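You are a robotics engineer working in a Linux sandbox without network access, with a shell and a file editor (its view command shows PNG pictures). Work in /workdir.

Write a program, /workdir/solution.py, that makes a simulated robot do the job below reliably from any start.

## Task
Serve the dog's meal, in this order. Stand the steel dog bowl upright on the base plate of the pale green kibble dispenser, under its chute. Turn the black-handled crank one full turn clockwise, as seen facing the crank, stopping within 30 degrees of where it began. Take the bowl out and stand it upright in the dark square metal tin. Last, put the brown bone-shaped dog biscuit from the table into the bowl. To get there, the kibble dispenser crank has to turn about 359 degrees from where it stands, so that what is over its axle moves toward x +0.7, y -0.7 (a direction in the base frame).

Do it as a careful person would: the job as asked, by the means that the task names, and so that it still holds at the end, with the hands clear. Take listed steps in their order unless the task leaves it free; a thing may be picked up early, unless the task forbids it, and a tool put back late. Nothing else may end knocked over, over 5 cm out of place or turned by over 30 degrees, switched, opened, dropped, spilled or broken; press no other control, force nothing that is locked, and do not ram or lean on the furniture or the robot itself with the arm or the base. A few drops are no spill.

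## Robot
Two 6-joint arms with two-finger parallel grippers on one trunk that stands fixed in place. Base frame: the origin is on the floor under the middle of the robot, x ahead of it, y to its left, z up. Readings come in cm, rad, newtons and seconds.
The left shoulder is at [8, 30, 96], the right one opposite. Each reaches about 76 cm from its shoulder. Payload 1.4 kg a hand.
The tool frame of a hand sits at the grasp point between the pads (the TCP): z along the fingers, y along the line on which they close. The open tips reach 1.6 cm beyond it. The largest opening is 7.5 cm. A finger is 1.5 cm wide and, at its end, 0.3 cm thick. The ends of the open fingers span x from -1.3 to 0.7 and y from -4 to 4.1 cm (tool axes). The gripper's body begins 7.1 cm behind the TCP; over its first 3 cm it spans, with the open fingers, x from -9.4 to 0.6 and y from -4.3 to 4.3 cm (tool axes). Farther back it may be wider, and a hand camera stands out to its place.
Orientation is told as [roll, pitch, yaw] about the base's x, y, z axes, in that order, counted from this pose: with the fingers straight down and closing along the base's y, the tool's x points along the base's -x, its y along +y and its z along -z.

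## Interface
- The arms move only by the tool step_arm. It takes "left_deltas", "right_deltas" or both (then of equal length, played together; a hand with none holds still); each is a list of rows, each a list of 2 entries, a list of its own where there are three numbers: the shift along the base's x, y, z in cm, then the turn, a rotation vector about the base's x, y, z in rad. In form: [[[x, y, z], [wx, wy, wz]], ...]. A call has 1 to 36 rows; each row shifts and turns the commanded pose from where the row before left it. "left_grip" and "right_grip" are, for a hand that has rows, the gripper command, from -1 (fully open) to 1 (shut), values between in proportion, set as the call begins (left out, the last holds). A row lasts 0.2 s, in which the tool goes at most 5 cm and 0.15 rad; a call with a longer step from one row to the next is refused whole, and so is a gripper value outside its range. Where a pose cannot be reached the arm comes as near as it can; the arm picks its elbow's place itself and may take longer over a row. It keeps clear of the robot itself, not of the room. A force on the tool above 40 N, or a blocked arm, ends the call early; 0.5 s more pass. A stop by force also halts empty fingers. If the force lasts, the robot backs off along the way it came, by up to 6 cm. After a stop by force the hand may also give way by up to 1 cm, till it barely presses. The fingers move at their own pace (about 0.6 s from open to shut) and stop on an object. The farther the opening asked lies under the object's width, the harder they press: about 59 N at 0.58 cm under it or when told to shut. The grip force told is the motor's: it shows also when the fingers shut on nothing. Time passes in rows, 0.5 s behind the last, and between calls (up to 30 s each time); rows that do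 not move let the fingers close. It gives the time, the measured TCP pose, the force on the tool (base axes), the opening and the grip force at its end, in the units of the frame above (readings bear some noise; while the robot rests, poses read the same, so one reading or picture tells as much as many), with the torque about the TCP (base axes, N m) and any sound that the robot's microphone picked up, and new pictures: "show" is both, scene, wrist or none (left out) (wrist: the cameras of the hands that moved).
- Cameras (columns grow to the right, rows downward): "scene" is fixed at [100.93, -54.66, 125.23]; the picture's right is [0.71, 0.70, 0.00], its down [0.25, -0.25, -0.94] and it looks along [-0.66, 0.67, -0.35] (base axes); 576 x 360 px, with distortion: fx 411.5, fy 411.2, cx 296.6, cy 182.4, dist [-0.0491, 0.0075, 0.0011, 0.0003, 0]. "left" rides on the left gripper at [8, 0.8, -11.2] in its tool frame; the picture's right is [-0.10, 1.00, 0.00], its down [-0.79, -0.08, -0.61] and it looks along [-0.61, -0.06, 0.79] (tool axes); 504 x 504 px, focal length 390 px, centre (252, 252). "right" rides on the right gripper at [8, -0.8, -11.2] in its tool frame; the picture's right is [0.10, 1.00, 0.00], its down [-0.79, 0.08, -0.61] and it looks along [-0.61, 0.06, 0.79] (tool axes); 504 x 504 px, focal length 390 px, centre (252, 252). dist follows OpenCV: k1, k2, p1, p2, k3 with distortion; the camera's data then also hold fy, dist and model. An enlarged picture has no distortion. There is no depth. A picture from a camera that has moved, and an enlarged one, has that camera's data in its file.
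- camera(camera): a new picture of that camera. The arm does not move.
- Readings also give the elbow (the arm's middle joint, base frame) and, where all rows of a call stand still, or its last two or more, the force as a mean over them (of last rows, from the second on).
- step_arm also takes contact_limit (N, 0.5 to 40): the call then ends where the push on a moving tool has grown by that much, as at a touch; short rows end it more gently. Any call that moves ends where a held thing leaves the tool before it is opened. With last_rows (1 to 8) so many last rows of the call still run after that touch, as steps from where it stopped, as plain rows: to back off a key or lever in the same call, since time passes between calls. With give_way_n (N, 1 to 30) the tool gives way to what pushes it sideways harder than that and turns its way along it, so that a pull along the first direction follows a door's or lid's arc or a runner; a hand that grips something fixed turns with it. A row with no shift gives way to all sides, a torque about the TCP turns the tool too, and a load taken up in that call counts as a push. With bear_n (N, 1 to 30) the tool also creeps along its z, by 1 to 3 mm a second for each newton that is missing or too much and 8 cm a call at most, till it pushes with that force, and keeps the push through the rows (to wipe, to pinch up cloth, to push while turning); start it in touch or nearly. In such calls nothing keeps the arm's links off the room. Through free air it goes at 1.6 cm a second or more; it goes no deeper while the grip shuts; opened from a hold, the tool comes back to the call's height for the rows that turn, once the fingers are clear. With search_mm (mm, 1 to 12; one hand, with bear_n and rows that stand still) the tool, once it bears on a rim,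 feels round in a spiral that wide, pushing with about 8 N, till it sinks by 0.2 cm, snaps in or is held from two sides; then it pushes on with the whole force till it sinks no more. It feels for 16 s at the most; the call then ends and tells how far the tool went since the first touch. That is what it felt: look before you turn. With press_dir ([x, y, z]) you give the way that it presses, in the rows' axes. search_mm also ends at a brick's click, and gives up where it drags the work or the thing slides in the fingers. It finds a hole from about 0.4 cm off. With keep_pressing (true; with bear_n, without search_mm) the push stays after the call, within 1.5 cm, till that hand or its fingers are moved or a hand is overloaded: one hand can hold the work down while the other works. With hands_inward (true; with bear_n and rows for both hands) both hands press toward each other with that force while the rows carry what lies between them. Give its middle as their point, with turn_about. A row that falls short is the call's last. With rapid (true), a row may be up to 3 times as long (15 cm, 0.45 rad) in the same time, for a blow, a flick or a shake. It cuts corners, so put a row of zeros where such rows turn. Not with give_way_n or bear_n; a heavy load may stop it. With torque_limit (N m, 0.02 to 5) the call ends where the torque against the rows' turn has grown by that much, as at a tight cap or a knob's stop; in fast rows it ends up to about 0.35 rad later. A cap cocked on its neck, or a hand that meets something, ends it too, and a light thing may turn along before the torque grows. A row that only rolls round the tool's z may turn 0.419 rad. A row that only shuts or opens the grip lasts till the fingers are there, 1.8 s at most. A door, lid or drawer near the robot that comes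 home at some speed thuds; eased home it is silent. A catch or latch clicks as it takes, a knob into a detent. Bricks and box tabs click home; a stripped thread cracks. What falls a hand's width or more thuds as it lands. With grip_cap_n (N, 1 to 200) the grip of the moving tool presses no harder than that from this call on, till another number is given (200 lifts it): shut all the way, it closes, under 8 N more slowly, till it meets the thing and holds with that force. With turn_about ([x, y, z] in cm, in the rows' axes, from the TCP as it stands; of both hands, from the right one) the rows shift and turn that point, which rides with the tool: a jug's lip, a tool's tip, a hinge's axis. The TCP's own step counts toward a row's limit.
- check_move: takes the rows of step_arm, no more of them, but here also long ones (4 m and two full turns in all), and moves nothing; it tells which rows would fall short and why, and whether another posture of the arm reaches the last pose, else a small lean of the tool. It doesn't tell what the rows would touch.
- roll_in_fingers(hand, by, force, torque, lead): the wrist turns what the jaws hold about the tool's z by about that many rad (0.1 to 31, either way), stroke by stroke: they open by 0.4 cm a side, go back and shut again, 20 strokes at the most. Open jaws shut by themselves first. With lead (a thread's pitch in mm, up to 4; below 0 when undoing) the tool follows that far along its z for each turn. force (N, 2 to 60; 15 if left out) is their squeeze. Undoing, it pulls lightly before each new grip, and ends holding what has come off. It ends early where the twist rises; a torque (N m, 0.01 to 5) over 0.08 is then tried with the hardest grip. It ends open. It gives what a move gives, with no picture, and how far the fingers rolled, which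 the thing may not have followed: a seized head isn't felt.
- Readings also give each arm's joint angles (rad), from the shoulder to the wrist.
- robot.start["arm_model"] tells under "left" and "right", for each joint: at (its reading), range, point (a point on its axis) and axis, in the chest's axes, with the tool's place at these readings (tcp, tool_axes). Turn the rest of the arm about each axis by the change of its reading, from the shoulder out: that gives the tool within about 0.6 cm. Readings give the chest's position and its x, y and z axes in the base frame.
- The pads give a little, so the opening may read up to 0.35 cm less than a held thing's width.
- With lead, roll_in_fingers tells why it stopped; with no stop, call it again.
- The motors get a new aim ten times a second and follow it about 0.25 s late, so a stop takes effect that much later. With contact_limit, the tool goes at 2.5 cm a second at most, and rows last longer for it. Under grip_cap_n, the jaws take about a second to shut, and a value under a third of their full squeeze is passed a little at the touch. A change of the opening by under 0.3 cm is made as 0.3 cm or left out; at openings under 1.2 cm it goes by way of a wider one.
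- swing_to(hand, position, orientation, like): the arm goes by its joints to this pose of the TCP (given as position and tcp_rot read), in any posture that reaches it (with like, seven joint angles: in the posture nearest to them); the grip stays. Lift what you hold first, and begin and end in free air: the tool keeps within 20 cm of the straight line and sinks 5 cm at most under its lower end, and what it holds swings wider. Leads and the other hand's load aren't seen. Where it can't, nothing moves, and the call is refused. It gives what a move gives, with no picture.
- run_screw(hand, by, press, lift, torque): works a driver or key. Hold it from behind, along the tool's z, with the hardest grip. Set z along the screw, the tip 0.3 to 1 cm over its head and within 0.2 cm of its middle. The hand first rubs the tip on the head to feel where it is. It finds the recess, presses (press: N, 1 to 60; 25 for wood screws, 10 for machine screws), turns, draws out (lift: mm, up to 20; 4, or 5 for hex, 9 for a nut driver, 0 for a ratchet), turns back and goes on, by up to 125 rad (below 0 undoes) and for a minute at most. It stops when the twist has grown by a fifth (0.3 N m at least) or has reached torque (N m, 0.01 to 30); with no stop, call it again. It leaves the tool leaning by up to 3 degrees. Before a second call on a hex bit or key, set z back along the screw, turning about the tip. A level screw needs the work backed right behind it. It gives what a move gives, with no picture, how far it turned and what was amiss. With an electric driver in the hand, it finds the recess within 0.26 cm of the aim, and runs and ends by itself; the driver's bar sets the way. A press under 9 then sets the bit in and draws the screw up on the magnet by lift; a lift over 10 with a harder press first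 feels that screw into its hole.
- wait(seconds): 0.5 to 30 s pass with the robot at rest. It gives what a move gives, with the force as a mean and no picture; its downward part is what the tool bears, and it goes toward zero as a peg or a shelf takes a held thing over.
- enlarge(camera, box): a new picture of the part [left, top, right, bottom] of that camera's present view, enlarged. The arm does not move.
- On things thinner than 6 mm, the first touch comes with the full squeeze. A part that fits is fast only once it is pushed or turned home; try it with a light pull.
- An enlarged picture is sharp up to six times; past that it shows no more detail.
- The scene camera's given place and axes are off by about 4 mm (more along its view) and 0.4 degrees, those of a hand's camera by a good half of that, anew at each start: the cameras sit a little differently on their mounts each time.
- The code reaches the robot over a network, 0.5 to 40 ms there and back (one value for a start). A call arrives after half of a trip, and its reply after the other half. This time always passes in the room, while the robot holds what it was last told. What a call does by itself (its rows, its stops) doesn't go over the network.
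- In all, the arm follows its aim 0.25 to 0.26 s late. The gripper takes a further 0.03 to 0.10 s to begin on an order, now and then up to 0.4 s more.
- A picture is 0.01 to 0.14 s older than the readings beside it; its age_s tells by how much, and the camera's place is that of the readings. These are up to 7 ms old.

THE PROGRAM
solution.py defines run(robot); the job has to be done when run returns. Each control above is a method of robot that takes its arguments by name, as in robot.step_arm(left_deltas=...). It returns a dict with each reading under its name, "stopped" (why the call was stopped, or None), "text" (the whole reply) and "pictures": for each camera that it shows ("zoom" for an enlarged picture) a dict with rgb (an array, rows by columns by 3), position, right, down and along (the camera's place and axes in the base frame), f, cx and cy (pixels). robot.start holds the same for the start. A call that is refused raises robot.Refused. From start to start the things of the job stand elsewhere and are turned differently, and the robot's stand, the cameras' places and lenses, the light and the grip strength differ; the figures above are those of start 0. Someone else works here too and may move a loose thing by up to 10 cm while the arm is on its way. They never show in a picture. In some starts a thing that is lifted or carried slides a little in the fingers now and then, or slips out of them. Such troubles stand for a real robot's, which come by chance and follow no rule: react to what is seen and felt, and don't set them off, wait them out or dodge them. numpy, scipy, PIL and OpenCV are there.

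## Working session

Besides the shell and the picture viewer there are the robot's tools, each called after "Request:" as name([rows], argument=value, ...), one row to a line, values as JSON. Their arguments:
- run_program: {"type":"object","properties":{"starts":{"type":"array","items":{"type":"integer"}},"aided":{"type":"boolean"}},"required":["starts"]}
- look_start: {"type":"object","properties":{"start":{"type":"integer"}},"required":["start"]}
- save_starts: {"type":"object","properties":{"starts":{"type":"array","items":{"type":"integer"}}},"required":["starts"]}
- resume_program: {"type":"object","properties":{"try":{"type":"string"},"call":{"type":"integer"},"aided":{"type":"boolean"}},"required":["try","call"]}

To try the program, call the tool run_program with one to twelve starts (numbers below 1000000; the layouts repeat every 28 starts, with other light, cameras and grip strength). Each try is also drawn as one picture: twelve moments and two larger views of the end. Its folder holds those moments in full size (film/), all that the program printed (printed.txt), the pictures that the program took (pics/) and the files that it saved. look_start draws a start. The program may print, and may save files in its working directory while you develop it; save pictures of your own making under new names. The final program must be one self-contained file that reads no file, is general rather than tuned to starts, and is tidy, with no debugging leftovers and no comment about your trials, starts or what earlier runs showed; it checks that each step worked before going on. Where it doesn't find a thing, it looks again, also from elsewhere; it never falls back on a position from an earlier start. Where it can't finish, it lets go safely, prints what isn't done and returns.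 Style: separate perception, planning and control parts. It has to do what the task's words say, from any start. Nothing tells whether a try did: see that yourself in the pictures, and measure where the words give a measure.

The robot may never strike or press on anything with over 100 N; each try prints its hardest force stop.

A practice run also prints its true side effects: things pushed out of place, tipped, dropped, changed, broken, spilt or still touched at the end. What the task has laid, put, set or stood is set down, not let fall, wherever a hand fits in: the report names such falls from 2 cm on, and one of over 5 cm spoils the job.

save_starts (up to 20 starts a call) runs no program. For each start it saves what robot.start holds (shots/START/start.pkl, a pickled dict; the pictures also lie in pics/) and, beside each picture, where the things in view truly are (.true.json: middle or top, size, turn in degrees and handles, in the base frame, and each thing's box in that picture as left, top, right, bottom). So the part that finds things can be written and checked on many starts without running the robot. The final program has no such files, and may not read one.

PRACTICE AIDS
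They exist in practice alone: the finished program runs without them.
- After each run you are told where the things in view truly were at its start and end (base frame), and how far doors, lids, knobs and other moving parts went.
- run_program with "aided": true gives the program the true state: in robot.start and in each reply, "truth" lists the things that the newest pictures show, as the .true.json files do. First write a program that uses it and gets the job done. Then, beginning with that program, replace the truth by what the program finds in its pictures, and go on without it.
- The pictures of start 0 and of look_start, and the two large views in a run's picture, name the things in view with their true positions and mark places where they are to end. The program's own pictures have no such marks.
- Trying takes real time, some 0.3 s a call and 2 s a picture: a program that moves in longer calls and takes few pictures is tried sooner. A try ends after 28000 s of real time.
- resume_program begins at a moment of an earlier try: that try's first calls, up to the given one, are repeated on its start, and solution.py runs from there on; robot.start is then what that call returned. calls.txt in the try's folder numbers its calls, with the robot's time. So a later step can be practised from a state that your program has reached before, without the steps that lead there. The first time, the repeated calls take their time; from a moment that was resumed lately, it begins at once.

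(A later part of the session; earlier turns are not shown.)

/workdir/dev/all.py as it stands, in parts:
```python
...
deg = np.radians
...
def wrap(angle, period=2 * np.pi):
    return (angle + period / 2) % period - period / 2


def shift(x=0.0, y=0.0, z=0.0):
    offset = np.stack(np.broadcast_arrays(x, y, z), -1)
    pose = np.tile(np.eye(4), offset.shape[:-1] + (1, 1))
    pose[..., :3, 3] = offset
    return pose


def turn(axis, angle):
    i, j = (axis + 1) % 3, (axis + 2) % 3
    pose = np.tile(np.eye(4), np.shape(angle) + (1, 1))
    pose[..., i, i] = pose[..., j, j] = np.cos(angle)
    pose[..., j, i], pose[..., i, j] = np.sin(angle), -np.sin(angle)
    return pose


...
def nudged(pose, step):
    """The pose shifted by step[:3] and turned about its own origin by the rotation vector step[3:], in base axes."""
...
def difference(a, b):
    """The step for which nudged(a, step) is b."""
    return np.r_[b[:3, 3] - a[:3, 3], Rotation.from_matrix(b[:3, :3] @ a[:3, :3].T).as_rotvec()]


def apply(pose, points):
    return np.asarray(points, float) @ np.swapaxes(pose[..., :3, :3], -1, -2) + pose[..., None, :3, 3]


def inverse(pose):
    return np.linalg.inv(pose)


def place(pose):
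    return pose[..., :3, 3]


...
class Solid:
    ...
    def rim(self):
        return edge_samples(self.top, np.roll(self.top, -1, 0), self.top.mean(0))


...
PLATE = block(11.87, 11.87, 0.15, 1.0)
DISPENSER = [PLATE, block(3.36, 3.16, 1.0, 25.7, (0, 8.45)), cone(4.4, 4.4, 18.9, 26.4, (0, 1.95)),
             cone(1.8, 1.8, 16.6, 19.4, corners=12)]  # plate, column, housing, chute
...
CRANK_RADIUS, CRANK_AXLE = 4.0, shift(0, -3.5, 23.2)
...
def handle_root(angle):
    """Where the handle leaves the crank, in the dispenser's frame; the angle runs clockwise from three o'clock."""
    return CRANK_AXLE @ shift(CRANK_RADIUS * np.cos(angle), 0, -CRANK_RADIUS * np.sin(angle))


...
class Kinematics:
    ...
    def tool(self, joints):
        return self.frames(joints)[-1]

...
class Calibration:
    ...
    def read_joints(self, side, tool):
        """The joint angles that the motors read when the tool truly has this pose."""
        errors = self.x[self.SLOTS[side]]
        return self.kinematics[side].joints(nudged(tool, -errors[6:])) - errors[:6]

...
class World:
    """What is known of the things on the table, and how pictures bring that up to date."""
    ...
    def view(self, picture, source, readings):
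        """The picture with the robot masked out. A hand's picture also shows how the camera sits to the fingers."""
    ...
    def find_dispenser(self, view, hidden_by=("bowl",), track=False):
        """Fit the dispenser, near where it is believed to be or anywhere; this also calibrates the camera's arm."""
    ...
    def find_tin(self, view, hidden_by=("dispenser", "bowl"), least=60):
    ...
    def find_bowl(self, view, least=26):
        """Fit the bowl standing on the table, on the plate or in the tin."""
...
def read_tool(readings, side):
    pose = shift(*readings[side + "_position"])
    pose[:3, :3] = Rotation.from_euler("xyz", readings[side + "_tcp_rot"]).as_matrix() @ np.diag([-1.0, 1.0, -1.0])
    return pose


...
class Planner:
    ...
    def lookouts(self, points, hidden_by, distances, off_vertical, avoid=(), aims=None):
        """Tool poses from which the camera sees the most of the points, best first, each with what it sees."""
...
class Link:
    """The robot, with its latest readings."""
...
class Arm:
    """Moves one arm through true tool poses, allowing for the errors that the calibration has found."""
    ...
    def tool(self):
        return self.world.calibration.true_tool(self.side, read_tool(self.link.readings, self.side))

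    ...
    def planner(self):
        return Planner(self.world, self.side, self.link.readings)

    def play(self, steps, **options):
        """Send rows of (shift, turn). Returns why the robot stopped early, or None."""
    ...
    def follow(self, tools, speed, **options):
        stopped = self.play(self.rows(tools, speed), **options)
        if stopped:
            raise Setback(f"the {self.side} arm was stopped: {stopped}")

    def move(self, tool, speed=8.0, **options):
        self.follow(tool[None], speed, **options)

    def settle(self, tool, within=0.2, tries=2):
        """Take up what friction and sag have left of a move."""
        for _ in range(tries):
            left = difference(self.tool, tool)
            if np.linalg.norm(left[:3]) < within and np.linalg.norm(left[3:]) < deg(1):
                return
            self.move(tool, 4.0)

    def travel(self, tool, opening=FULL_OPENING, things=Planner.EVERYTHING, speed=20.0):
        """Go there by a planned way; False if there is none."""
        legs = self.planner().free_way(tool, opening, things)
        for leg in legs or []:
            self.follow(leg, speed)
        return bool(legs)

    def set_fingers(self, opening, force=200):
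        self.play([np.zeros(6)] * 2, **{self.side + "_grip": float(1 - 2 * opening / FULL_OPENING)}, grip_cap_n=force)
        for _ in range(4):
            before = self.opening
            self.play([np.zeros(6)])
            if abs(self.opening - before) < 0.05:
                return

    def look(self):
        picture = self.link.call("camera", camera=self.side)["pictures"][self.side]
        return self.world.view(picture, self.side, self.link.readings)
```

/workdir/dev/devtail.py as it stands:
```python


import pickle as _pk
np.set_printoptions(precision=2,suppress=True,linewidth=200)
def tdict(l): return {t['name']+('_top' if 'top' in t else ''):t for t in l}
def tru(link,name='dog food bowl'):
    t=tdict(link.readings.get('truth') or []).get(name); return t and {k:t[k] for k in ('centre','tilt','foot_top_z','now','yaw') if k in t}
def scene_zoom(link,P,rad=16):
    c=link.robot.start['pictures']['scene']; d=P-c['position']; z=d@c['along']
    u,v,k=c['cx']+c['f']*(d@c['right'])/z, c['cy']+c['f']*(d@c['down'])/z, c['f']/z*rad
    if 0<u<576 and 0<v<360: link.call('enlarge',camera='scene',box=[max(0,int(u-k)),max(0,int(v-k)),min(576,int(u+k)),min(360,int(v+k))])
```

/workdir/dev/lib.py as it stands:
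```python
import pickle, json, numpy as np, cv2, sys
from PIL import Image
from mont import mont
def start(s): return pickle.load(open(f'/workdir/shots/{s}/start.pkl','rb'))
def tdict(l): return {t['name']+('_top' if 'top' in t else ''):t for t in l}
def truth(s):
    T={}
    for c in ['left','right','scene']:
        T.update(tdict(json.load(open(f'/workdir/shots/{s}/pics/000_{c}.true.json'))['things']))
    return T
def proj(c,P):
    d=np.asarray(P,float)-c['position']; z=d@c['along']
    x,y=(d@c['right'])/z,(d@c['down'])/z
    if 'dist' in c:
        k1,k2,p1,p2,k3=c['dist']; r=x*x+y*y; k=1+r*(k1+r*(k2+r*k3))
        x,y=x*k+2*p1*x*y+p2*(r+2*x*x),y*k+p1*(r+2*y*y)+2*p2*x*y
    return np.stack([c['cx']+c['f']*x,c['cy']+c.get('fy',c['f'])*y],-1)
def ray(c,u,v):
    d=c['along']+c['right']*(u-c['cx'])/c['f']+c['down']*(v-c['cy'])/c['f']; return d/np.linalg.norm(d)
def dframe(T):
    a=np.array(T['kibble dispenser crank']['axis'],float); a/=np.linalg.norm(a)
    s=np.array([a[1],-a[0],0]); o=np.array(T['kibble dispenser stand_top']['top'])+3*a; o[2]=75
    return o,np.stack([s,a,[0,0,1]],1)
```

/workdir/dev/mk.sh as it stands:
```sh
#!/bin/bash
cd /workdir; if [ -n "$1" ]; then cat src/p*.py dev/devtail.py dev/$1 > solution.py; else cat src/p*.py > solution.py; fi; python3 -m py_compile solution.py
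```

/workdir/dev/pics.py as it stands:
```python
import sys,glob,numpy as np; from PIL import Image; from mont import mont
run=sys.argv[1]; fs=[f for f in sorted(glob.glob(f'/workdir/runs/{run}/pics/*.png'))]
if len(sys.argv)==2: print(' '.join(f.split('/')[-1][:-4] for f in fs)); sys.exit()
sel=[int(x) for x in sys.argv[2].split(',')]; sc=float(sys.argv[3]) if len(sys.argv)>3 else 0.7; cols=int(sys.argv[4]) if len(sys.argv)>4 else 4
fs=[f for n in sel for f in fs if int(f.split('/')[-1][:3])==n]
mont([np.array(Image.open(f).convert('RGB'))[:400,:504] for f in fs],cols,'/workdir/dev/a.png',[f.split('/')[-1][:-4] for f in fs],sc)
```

```bash
cd /workdir/dev; cat > ex5.py <<'EOF'
def fork(angle, flip, lean=0.):
    return handle_root(angle)@shift(0,-3.2,0)@turn(X,-lean)@turn(Y,angle+flip*np.pi)@turn(X,-np.pi/2)@shift(0.8,0,0.3)
def run(robot):
    link=Link(robot); w=World(robot.start); a=Arm(link,w,'right')
    v=w.view(robot.start['pictures']['scene'],'scene',link.readings); print(w.find_dispenser(v),w.find_tin(v),w.find_bowl(v))
    done=[]
    for i in range(2):
        L=a.planner().lookouts(apply(w.dispenser,np.vstack([PLATE.rim()[::4,0],DISPENSER[2].rim()[::2,0]])),['dispenser'],[30,38,46],[40,55,70],avoid=done)
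        print(L[0][1].mean(),a.travel(L[0][0])); done.append(L[0][0]); v=a.look(); print(w.find_dispenser(v),np.degrees(w.calibration.x[12:18]))
    D=w.dispenser; R=D[:3,:3]
    def G(ang,flip,back=0): return D@shift(0,-back,0)@fork(ang,flip,deg(8))
    def read_of(tool): return w.kinematics['right'].tool(w.calibration.read_joints('right',tool))
    def hand_angle():
        p=apply(inverse(D@CRANK_AXLE)@a.tool,[(-0.8,0,-0.3)])[0]; return np.arctan2(-p[2],p[0]),np.hypot(p[0],p[2]),p[1]
    print(a.travel(G(0,0,7))); a.settle(G(0,0,7)); v=a.look()
    a.move(G(0,0),4); a.settle(G(0,0)); a.look(); print(difference(G(0,0),a.tool),a.force)
    for flip in (0,1):
        a.set_fingers(2.9); a.look(); print(a.opening,R.T@a.force,link.readings['right_gripper_force'],tru(link,'kibble dispenser crank'))
        lag=np.zeros(6); ang=flip*np.pi; cmd=read_tool(link.readings,'right'); step=deg(12)
        for k in range(40):
            now=ang+wrap(hand_angle()[0]-ang)
            if now>(flip+1)*np.pi-deg(4): break
            nxt=min(now+step,(flip+1)*np.pi)
            lag=difference(read_tool(link.readings,'right'),cmd)
            Q=R@turn(Y,nxt-now)[:3,:3]@R.T
            new=nudged(read_of(G(nxt,flip)),np.r_[Q@lag[:3],Q@lag[3:]])
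            d=difference(cmd,new); n=int(max(2,np.ceil(np.linalg.norm(d[3:])/0.12)))
            st=a.play([d/n]*n); cmd=new; ang=nxt
            t=link.readings['text']; a.look(); h=hand_angle(); lag=difference(read_tool(link.readings,'right'),cmd)
            P=(R@turn(Y,h[0])[:3,:3]).T
            print(f"aim {np.degrees(nxt):4.0f} hand {np.degrees(h[0])%360:4.0f} r {h[1]:.1f} y {h[2]:.1f} true",tru(link,'kibble dispenser crank'),'lag',P@lag[:3],np.degrees(P@lag[3:]),'F',P@a.force,st,[l for l in t.split('\n') if 'sound' in l or 'hear' in l])
            if st: cmd=read_tool(link.readings,'right')
        # unload
        d=difference(cmd,read_tool(link.readings,'right')); a.play([d/3]*3)
        a.set_fingers(7.5); a.look(); print(tru(link,'kibble dispenser crank'))
        if flip==0:
            a.follow(np.array([D@handle_root(np.pi)@shift(0,-3.2,0)@turn(X,-deg(8))@turn(Y,r)@turn(X,-np.pi/2)@shift(0.8,0,0.3) for r in np.linspace(np.pi,0,12)[1:]]),12); a.settle(G(np.pi,1)); a.look()
    a.move(G(0,1,7),5); a.look(); print(tru(link,'kibble dispenser crank')); scene_zoom(link,place(w.dispenser),16)
EOF
./mk.sh ex5.py
```

```text
(no output)
```

Request:
run_program(starts=[13], aided=true)

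```text
start 13: the program ran to its end; ended at 97 s after 145 calls; force stops 0; side effects: spilled 15 ml or g; something was spilt; picture: runs/010_start13/film.png
truly, at the start (base frame, cm): dog food bowl middle [42.6, 3.6, 77.8], turned -159.0 degrees; kibble dispenser stand top [72.1, -1.4, 76.2], turned -45.0 degrees; kibble dispenser crank middle [72.5, -5.8, 98.1], turned to 1.2 degrees (shut 0.0, open 360.0); brownie tray top [65.0, 28.1, 75.4], turned -53.0 degrees; dog biscuit middle [27.3, 11.6, 75.5], turned 97.0 degrees; brownie tray middle [65.0, 28.1, 77.0], turned -53.0 degrees
truly, at the end (base frame, cm): dog food bowl middle [42.6, 3.6, 77.8], turned -159.0 degrees; kibble dispenser stand top [72.1, -1.4, 76.2], turned -45.0 degrees; kibble dispenser crank middle [72.5, -5.8, 98.5], turned to 354.5 degrees (shut 0.0, open 360.0); brownie tray top [65.0, 28.1, 75.4], turned -53.0 degrees; dog biscuit middle [27.3, 11.6, 75.5], turned 97.0 degrees; kibble dispenser middle [74.2, 0.7, 98.5], turned -45.0 degrees; brownie tray middle [65.0, 28.1, 77.0], turned -53.0 degrees
truly, parts that move: kibble dispenser crank turns from 0 (shut) to 360 (open) degrees: 1.2 at the start, 1.2 to 354.5 on the way, 354.5 at the end
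 -0.56 -2.13] [-1.74  2.59  2.85] F [ 0.28 -4.68  5.84] None []
aim  294 hand  283 r 3.5 y -3.2 true {'centre': [70.2, -3.5, 101.5], 'now': 272.6} lag [-3.34 -0.52 -2.2 ] [-1.89  2.13  2.43] F [ 1.38 -3.76  4.3 ] None []
aim  295 hand  284 r 3.5 y -3.2 true {'centre': [70.2, -3.6, 101.5], 'now': 273.3} lag [-3.26 -0.5  -2.29] [-1.97  2.28  2.26] F [ 0.49 -6.45  6.74] None []
aim  296 hand  284 r 3.5 y -3.2 true {'centre': [70.3, -3.6, 101.5], 'now': 274.0} lag [-3.2  -0.47 -2.39] [-2.21  2.39  2.26] F [ -1.11 -11.97   8.37] None []
aim  296 hand  285 r 3.5 y -3.2 true {'centre': [70.3, -3.6, 101.5], 'now': 274.6} lag [-3.14 -0.45 -2.5 ] [-2.18  2.12  2.36] F [ 2.61 -1.49  3.72] None []
aim  297 hand  289 r 3.6 y -3.2 true {'centre': [70.5, -3.8, 101.5], 'now': 278.5} lag [-3.12 -0.44 -2.6 ] [-2.43  2.21  2.39] F [ 0.14 -3.55  4.52] None []
aim  301 hand  293 r 3.6 y -3.2 true {'centre': [70.6, -3.9, 101.5], 'now': 282.3} lag [-3.07 -0.41 -2.69] [-2.47  2.36  2.46] F [ -2.09 -10.91   8.77] None []
aim  305 hand  296 r 3.6 y -3.2 true {'centre': [70.8, -4.1, 101.4], 'now': 285.9} lag [-3.08 -0.38 -2.8 ] [-2.15  2.63  2.38] F [-1.4  -8.5   8.58] None []
aim  308 hand  299 r 3.6 y -3.2 true {'centre': [70.9, -4.2, 101.3], 'now': 289.7} lag [-3.09 -0.33 -2.9 ] [-2.08  2.79  2.41] F [-0.29 -5.17  5.42] None []
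aim  311 hand  305 r 3.4 y -3.2 true {'centre': [71.2, -4.5, 101.2], 'now': 296.1} lag [-2.79 -0.34 -2.98] [-2.21  3.23  2.19] F [-0.16 -3.83  4.55] None []
aim  317 hand  312 r 3.2 y -3.2 true {'centre': [71.4, -4.7, 101.0], 'now': 303.7} lag [-2.28 -0.31 -3.07] [-1.94  2.69  1.8 ] F [0.31 0.07 2.48] None []
aim  324 hand  320 r 3.3 y -3.2 true {'centre': [71.7, -5.0, 100.7], 'now': 311.9} lag [-1.79 -0.3  -3.19] [-2.02  2.58  1.4 ] F [3.79 4.53 0.35] None []
aim  332 hand  329 r 3.3 y -3.2 true {'centre': [71.9, -5.3, 100.3], 'now': 320.5} lag [-1.22 -0.29 -3.29] [-1.91  2.34  0.91] F [-3.68 -5.67  3.47] None []
aim  341 hand  339 r 3.4 y -3.2 true {'centre': [72.2, -5.5, 99.8], 'now': 331.0} lag [-0.71 -0.27 -3.38] [-1.86  2.47  0.55] F [2.24 4.88 0.97] None []
aim  351 hand  347 r 3.3 y -3.2 true {'centre': [72.3, -5.6, 99.4], 'now': 339.5} lag [-0.31 -0.25 -3.62] [-1.7   2.44  0.32] F [1.41 1.98 3.57] None []
aim  359 hand  359 r 3.5 y -3.2 true {'centre': [72.5, -5.8, 98.7], 'now': 351.4} lag [ 0.26 -0.24 -3.59] [-1.85  2.71 -0.01] F [-0.75  0.78  2.31] None []
{'centre': [72.5, -5.8, 98.5], 'now': 354.5}
{'centre': [72.5, -5.8, 98.5], 'now': 354.5}
```

```bash
cd /workdir; cat runs/010_start13/printed.txt | sed "s/'centre': //; s/None \[\]//" | cut -c1-190 | head -64
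```

```text
True False True
0.7333333333333333 True
True [ 0.43  0.63 -0.42  2.5   1.97 -4.06]
0.6666666666666666 True
True [ 0.18  0.73 -0.3   2.53  1.53 -4.59]
True
[ 0.05 -0.02 -0.15  0.    0.    0.  ] [-10.5  -3.8   0.9]
2.9 [-1.55 -3.4   1.4 ] 0.0 {[72.5, -5.8, 98.1], 'now': 1.2}
aim   14 hand   11 r 3.9 y -3.1 true {[72.5, -5.8, 97.9], 'now': 5.4} lag [ 0.08 -0.1  -0.22] [-0.35  0.66 -0.16] F [-3.02 -7.08 -2.13] 
aim   23 hand   17 r 3.9 y -3.1 true {[72.4, -5.8, 97.6], 'now': 10.7} lag [ 0.13 -0.15 -0.67] [-1.01  0.97 -0.35] F [-3.26 -5.52  0.58] 
aim   29 hand   22 r 3.8 y -3.1 true {[72.4, -5.7, 97.3], 'now': 15.2} lag [ 0.23 -0.22 -1.17] [-1.65  1.37 -0.55] F [-0.93 -1.84  0.81] 
aim   34 hand   28 r 3.8 y -3.2 true {[72.3, -5.6, 97.0], 'now': 21.1} lag [ 0.32 -0.24 -1.56] [-2.11  1.52 -0.78] F [-0.99 -2.41  0.94] 
aim   40 hand   36 r 3.8 y -3.2 true {[72.2, -5.5, 96.6], 'now': 28.8} lag [ 0.4  -0.24 -1.89] [-2.33  1.81 -1.05] F [0.7  5.17 2.98] 
aim   48 hand   48 r 3.9 y -3.2 true {[71.9, -5.3, 96.0], 'now': 39.7} lag [ 0.52 -0.2  -1.91] [-2.24  1.62 -1.24] F [-0.26  0.43  3.29] 
aim   60 hand   64 r 4.0 y -3.3 true {[71.4, -4.7, 95.4], 'now': 56.2} lag [ 0.61 -0.12 -1.53] [-1.84  1.38 -1.53] F [-1.8   1.7   2.73] 
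aim   76 hand   81 r 4.1 y -3.3 true {[70.8, -4.1, 95.0], 'now': 73.0} lag [ 0.62 -0.01 -1.15] [-1.22  1.15 -1.67] F [-1.67 -2.12  0.99] 
aim   93 hand   95 r 4.1 y -3.2 true {[70.2, -3.5, 94.8], 'now': 87.5} lag [ 0.51  0.04 -0.97] [-0.93  0.94 -1.63] F [-0.69 -5.31 -1.26] 
aim  107 hand  108 r 4.2 y -3.2 true {[69.7, -3.0, 94.9], 'now': 100.3} lag [ 0.36  0.05 -0.89] [-0.68  0.5  -1.46] F [-0.79  0.85  2.42] 
aim  120 hand  117 r 4.1 y -3.2 true {[69.3, -2.6, 95.0], 'now': 109.9} lag [ 0.18  0.03 -1.1 ] [-0.92  0.4  -1.39] F [-1.29  2.06  2.27] 
aim  129 hand  125 r 4.1 y -3.1 true {[69.0, -2.3, 95.2], 'now': 118.1} lag [-0.04 -0.04 -1.4 ] [-1.25  0.27 -1.21] F [-1.92  2.06  1.5 ] 
aim  137 hand  133 r 4.3 y -3.2 true {[68.7, -2.1, 95.4], 'now': 125.2} lag [-0.42 -0.08 -1.68] [-1.19 -0.01 -0.74] F [-1.92  4.89  5.85] 
aim  145 hand  140 r 4.2 y -3.2 true {[68.5, -1.8, 95.7], 'now': 132.2} lag [-0.81 -0.11 -1.99] [-1.3  -0.55 -0.25] F [-2.8   8.85  5.99] 
aim  152 hand  145 r 4.2 y -3.2 true {[68.4, -1.7, 95.9], 'now': 137.5} lag [-1.24 -0.16 -2.37] [-1.49 -1.04  0.25] F [-2.88  8.71  6.07] 
aim  157 hand  146 r 3.9 y -3.3 true {[68.3, -1.6, 96.1], 'now': 140.9} lag [-1.66 -0.09 -2.87] [-2.02 -1.37  0.71] F [-0.73  5.03  3.29] 
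aim  158 hand  149 r 4.0 y -3.2 true {[68.2, -1.6, 96.1], 'now': 142.2} lag [-2.09 -0.11 -3.19] [-2.67 -2.11  1.4 ] F [-1.89  8.71  6.28] 
aim  161 hand  148 r 3.8 y -3.3 true {[68.2, -1.5, 96.2], 'now': 144.5} lag [-2.58 -0.06 -3.54] [-3.23 -2.03  2.22] F [ 4.13 -3.04  4.15] 
aim  160 hand  149 r 3.7 y -3.3 true {[68.2, -1.5, 96.3], 'now': 145.3} lag [-2.97  0.   -3.74] [-3.71 -3.04  3.05] F [ 4.89 -3.82  3.26] 
aim  161 hand  149 r 3.6 y -3.2 true {[68.2, -1.5, 96.3], 'now': 145.8} lag [-3.32  0.02 -3.88] [-4.01 -3.06  3.68] F [ 2.46 -0.21  3.19] 
aim  161 hand  158 r 3.2 y -3.1 true {[68.0, -1.3, 96.7], 'now': 153.2} lag [-2.73 -0.06 -3.91] [-3.89 -3.    3.02] F [ 3.06 -1.49  3.17] 
aim  170 hand  166 r 3.0 y -3.1 true {[67.9, -1.2, 97.1], 'now': 161.7} lag [-2.03 -0.2  -3.99] [-3.71 -2.48  2.36] F [ 3.15 -1.    3.23] 
aim  178 hand  175 r 3.0 y -3.0 true {[67.8, -1.1, 97.6], 'now': 170.1} lag [-1.17 -0.4  -4.06] [-3.53 -2.34  1.46] F [-5.8  11.89  5.09] 
aim  180 hand  189 r 3.2 y -3.3 true {[67.7, -1.1, 98.2], 'now': 180.8} lag [ 0.23 -0.31 -3.59] [-2.88 -1.97 -0.08] F [-2.87  5.8   3.92] 
{[67.7, -1.1, 98.3], 'now': 181.5}
2.9 [ 1.26  3.54 -1.8 ] 0.0 {[67.7, -1.1, 98.3], 'now': 181.5}
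aim  194 hand  187 r 4.1 y -3.2 true {[67.7, -1.1, 98.3], 'now': 181.7} lag [-0.11  0.04 -0.49] [-0.32  0.33 -0.02] F [-1.64  4.67  4.44] 
aim  199 hand  188 r 3.9 y -3.3 true {[67.7, -1.1, 98.3], 'now': 182.3} lag [-0.12  0.1  -1.23] [-1.52 -0.15 -0.37] F [ 0.91 -2.48  4.36] 
aim  200 hand  189 r 3.8 y -3.3 true {[67.7, -1.1, 98.3], 'now': 182.6} lag [-0.16  0.16 -1.94] [-2.68 -0.49 -0.74] F [ 0.83 -1.21  3.37] 
aim  201 hand  196 r 3.8 y -3.2 true {[67.8, -1.1, 98.7], 'now': 189.2} lag [-0.15  0.11 -2.27] [-3.4  -1.13 -0.38] F [-1.9   0.64  3.31] 
aim  208 hand  205 r 3.7 y -3.0 true {[67.8, -1.2, 99.2], 'now': 197.0} lag [ 0.   -0.07 -2.46] [-3.46 -1.17 -0.49] F [-0.53 -1.21  4.28] 
aim  217 hand  213 r 3.6 y -3.1 true {[67.9, -1.3, 99.5], 'now': 203.5} lag [ 0.17 -0.19 -2.73] [-3.29 -1.03 -0.85] F [-1.15 -0.78  4.5 ] 
aim  225 hand  228 r 3.8 y -3.1 true {[68.2, -1.5, 100.2], 'now': 217.3} lag [ 0.47 -0.29 -2.54] [-2.79 -1.16 -1.32] F [-0.19 -4.68  5.72] 
aim  240 hand  253 r 4.5 y -3.4 true {[69.1, -2.4, 101.2], 'now': 245.2} lag [ 0.4  -0.08 -1.46] [-1.29 -0.44 -1.62] F [-0.68 -6.16  5.17] 
aim  265 hand  273 r 5.5 y -3.4 true {[70.0, -3.4, 101.5], 'now': 268.2} lag [-0.9   0.09 -0.81] [ 0.41  0.46 -0.32] F [-1.18 -5.17  3.68] 
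aim  285 hand  279 r 5.0 y -3.0 true {[70.1, -3.4, 101.5], 'now': 269.4} lag [-2.01 -0.1  -1.11] [-0.08  1.47  1.19] F [-0.56  1.34 -0.3 ] 
aim  291 hand  281 r 4.4 y -3.0 true {[70.1, -3.4, 101.5], 'now': 269.4} lag [-2.63 -0.26 -1.46] [-0.47  1.88  1.63] F [-0.65 -4.96  5.05] 
aim  293 hand  281 r 4.2 y -3.0 true {[70.1, -3.4, 101.5], 'now': 269.5} lag [-3.16 -0.41 -1.72] [-0.91  1.99  2.09] F [ 2.74 -0.07  1.62] 
aim  293 hand  282 r 4.1 y -3.0 true {[70.1, -3.4, 101.5], 'now': 270.1} lag [-3.6  -0.55 -1.85] [-1.42  2.75  2.83] F [2.83 0.85 1.6 ] 
aim  294 hand  282 r 3.6 y -3.2 true {[70.2, -3.5, 101.5], 'now': 272.3} lag [-3.57 -0.58 -1.9 ] [-1.42  2.43  2.96] F [ 2.52  6.01 -1.25] 
aim  294 hand  282 r 3.6 y -3.2 true {[70.2, -3.5, 101.5], 'now': 272.3} lag [-3.52 -0.58 -1.95] [-1.55  2.61  3.04] F [3.79 0.56 1.84] 
aim  294 hand  282 r 3.6 y -3.2 true {[70.2, -3.5, 101.5], 'now': 272.4} lag [-3.5  -0.58 -2.  ] [-1.64  2.84  3.16] F [ 1.44 -2.98  3.77] 
aim  294 hand  282 r 3.6 y -3.2 true {[70.2, -3.5, 101.5], 'now': 272.4} lag [-3.47 -0.59 -2.07] [-1.71  2.82  3.29] F [ 1.52 -3.69  4.81] 
aim  294 hand  282 r 3.5 y -3.2 true {[70.2, -3.5, 101.5], 'now': 272.5} lag [-3.42 -0.56 -2.13] [-1.74  2.59  2.85] F [ 0.28 -4.68  5.84] 
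aim  294 hand  283 r 3.5 y -3.2 true {[70.2, -3.5, 101.5], 'now': 272.6} lag [-3.34 -0.52 -2.2 ] [-1.89  2.13  2.43] F [ 1.38 -3.76  4.3 ] 
aim  295 hand  284 r 3.5 y -3.2 true {[70.2, -3.6, 101.5], 'now': 273.3} lag [-3.26 -0.5  -2.29] [-1.97  2.28  2.26] F [ 0.49 -6.45  6.74] 
aim  296 hand  284 r 3.5 y -3.2 true {[70.3, -3.6, 101.5], 'now': 274.0} lag [-3.2  -0.47 -2.39] [-2.21  2.39  2.26] F [ -1.11 -11.97   8.37] 
aim  296 hand  285 r 3.5 y -3.2 true {[70.3, -3.6, 101.5], 'now': 274.6} lag [-3.14 -0.45 -2.5 ] [-2.18  2.12  2.36] F [ 2.61 -1.49  3.72] 
aim  297 hand  289 r 3.6 y -3.2 true {[70.5, -3.8, 101.5], 'now': 278.5} lag [-3.12 -0.44 -2.6 ] [-2.43  2.21  2.39] F [ 0.14 -3.55  4.52] 
aim  301 hand  293 r 3.6 y -3.2 true {[70.6, -3.9, 101.5], 'now': 282.3} lag [-3.07 -0.41 -2.69] [-2.47  2.36  2.46] F [ -2.09 -10.91   8.77] 
aim  305 hand  296 r 3.6 y -3.2 true {[70.8, -4.1, 101.4], 'now': 285.9} lag [-3.08 -0.38 -2.8 ] [-2.15  2.63  2.38] F [-1.4  -8.5   8.58] 
aim  308 hand  299 r 3.6 y -3.2 true {[70.9, -4.2, 101.3], 'now': 289.7} lag [-3.09 -0.33 -2.9 ] [-2.08  2.79  2.41] F [-0.29 -5.17  5.42] 
aim  311 hand  305 r 3.4 y -3.2 true {[71.2, -4.5, 101.2], 'now': 296.1} lag [-2.79 -0.34 -2.98] [-2.21  3.23  2.19] F [-0.16 -3.83  4.55] 
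aim  317 hand  312 r 3.2 y -3.2 true {[71.4, -4.7, 101.0], 'now': 303.7} lag [-2.28 -0.31 -3.07] [-1.94  2.69  1.8 ] F [0.31 0.07 2.48] 
aim  324 hand  320 r 3.3 y -3.2 true {[71.7, -5.0, 100.7], 'now': 311.9} lag [-1.79 -0.3  -3.19] [-2.02  2.58  1.4 ] F [3.79 4.53 0.35] 
aim  332 hand  329 r 3.3 y -3.2 true {[71.9, -5.3, 100.3], 'now': 320.5} lag [-1.22 -0.29 -3.29] [-1.91  2.34  0.91] F [-3.68 -5.67  3.47] 
```

```bash
cd /workdir/dev; python3 pics.py 010_start13 | tr ' ' '\n' | grep -v 000 | awk '{printf "%s ",$0}' | cut -c1-900; echo; cat t3.py; cat ../runs/010_start13/pics/002_right.json | head -40
```

```text
002_right 005_right 009_right 012_right 016_right 018_right 020_right 022_right 024_right 027_right 029_right 031_right 033_right 035_right 038_right 040_right 042_right 044_right 046_right 048_right 051_right 053_right 055_right 057_right 059_right 061_right 064_right 066_right 068_right 073_right 078_right 081_right 083_right 086_right 088_right 090_right 092_right 094_right 096_right 099_right 101_right 103_right 105_right 107_right 110_right 112_right 114_right 116_right 118_right 120_right 123_right 125_right 127_right 129_right 131_right 133_right 136_right 138_right 140_right 142_right 144_right 146_right 149_right 151_right 153_right 158_right 160_right 161_zoom 

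from lib import *; from sol import *; import time, cProfile
def go(run,scene=True):
    L,st=pickle.load(open(f'../runs/{run}/log.pkl','rb')); TP=tposes(tdict(st['truth'])); w=World(st); rd=dict(st)
    if scene: v=w.view(st['pictures']['scene'],'scene',st); w.find_dispenser(v)
    for i,l in enumerate([l for l in L if l['tag']!='zoom']):
        h=l['hand']; v=w.view(l['pic'],h,l['read']); sl=w.slack(v)
        r=dict(dispenser=w.find_dispenser(v),tin=w.find_tin(v),bowl=w.find_bowl(v),biscuit=w.find_biscuit(v))
        vis={k:int(100*(sample(v.free,v.project(w.camera(v),apply(TP[k],s.rim()[:,0])))>0.99).mean()) for k,s in(('dispenser',PLATE),('tin',TIN),('bowl',BOWL),('biscuit',BISCUIT))}
        print(i,h[0],f'{sl:.1f}',*[(perr(w,TP,k) if r[k] else k[:3]+' -')+f'({vis[k]})' for k in r],round(w.biscuit_score,2),end=' | ' if i%2==0 else '\n')
    print(np.degrees(w.calibration.x[:6]),np.degrees(w.calibration.x[12:18]))
if __name__=='__main__':
    pr=cProfile.Profile(); pr.enable(); go('007_start62',False); pr.disable()
    import pstats; pstats.Stats(pr).sort_stats('cumtime').print_stats(14)
{"position": [40.73, -14.82, 110.02], "right": [0.4692, 0.399, 0.7878], "down": [0.2593, -0.9151, 0.309], "along": [0.8442, 0.0593, -0.5327], "f": 390.1, "cx": 252.0, "cy": 252.0, "age_s": 0.046}
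```

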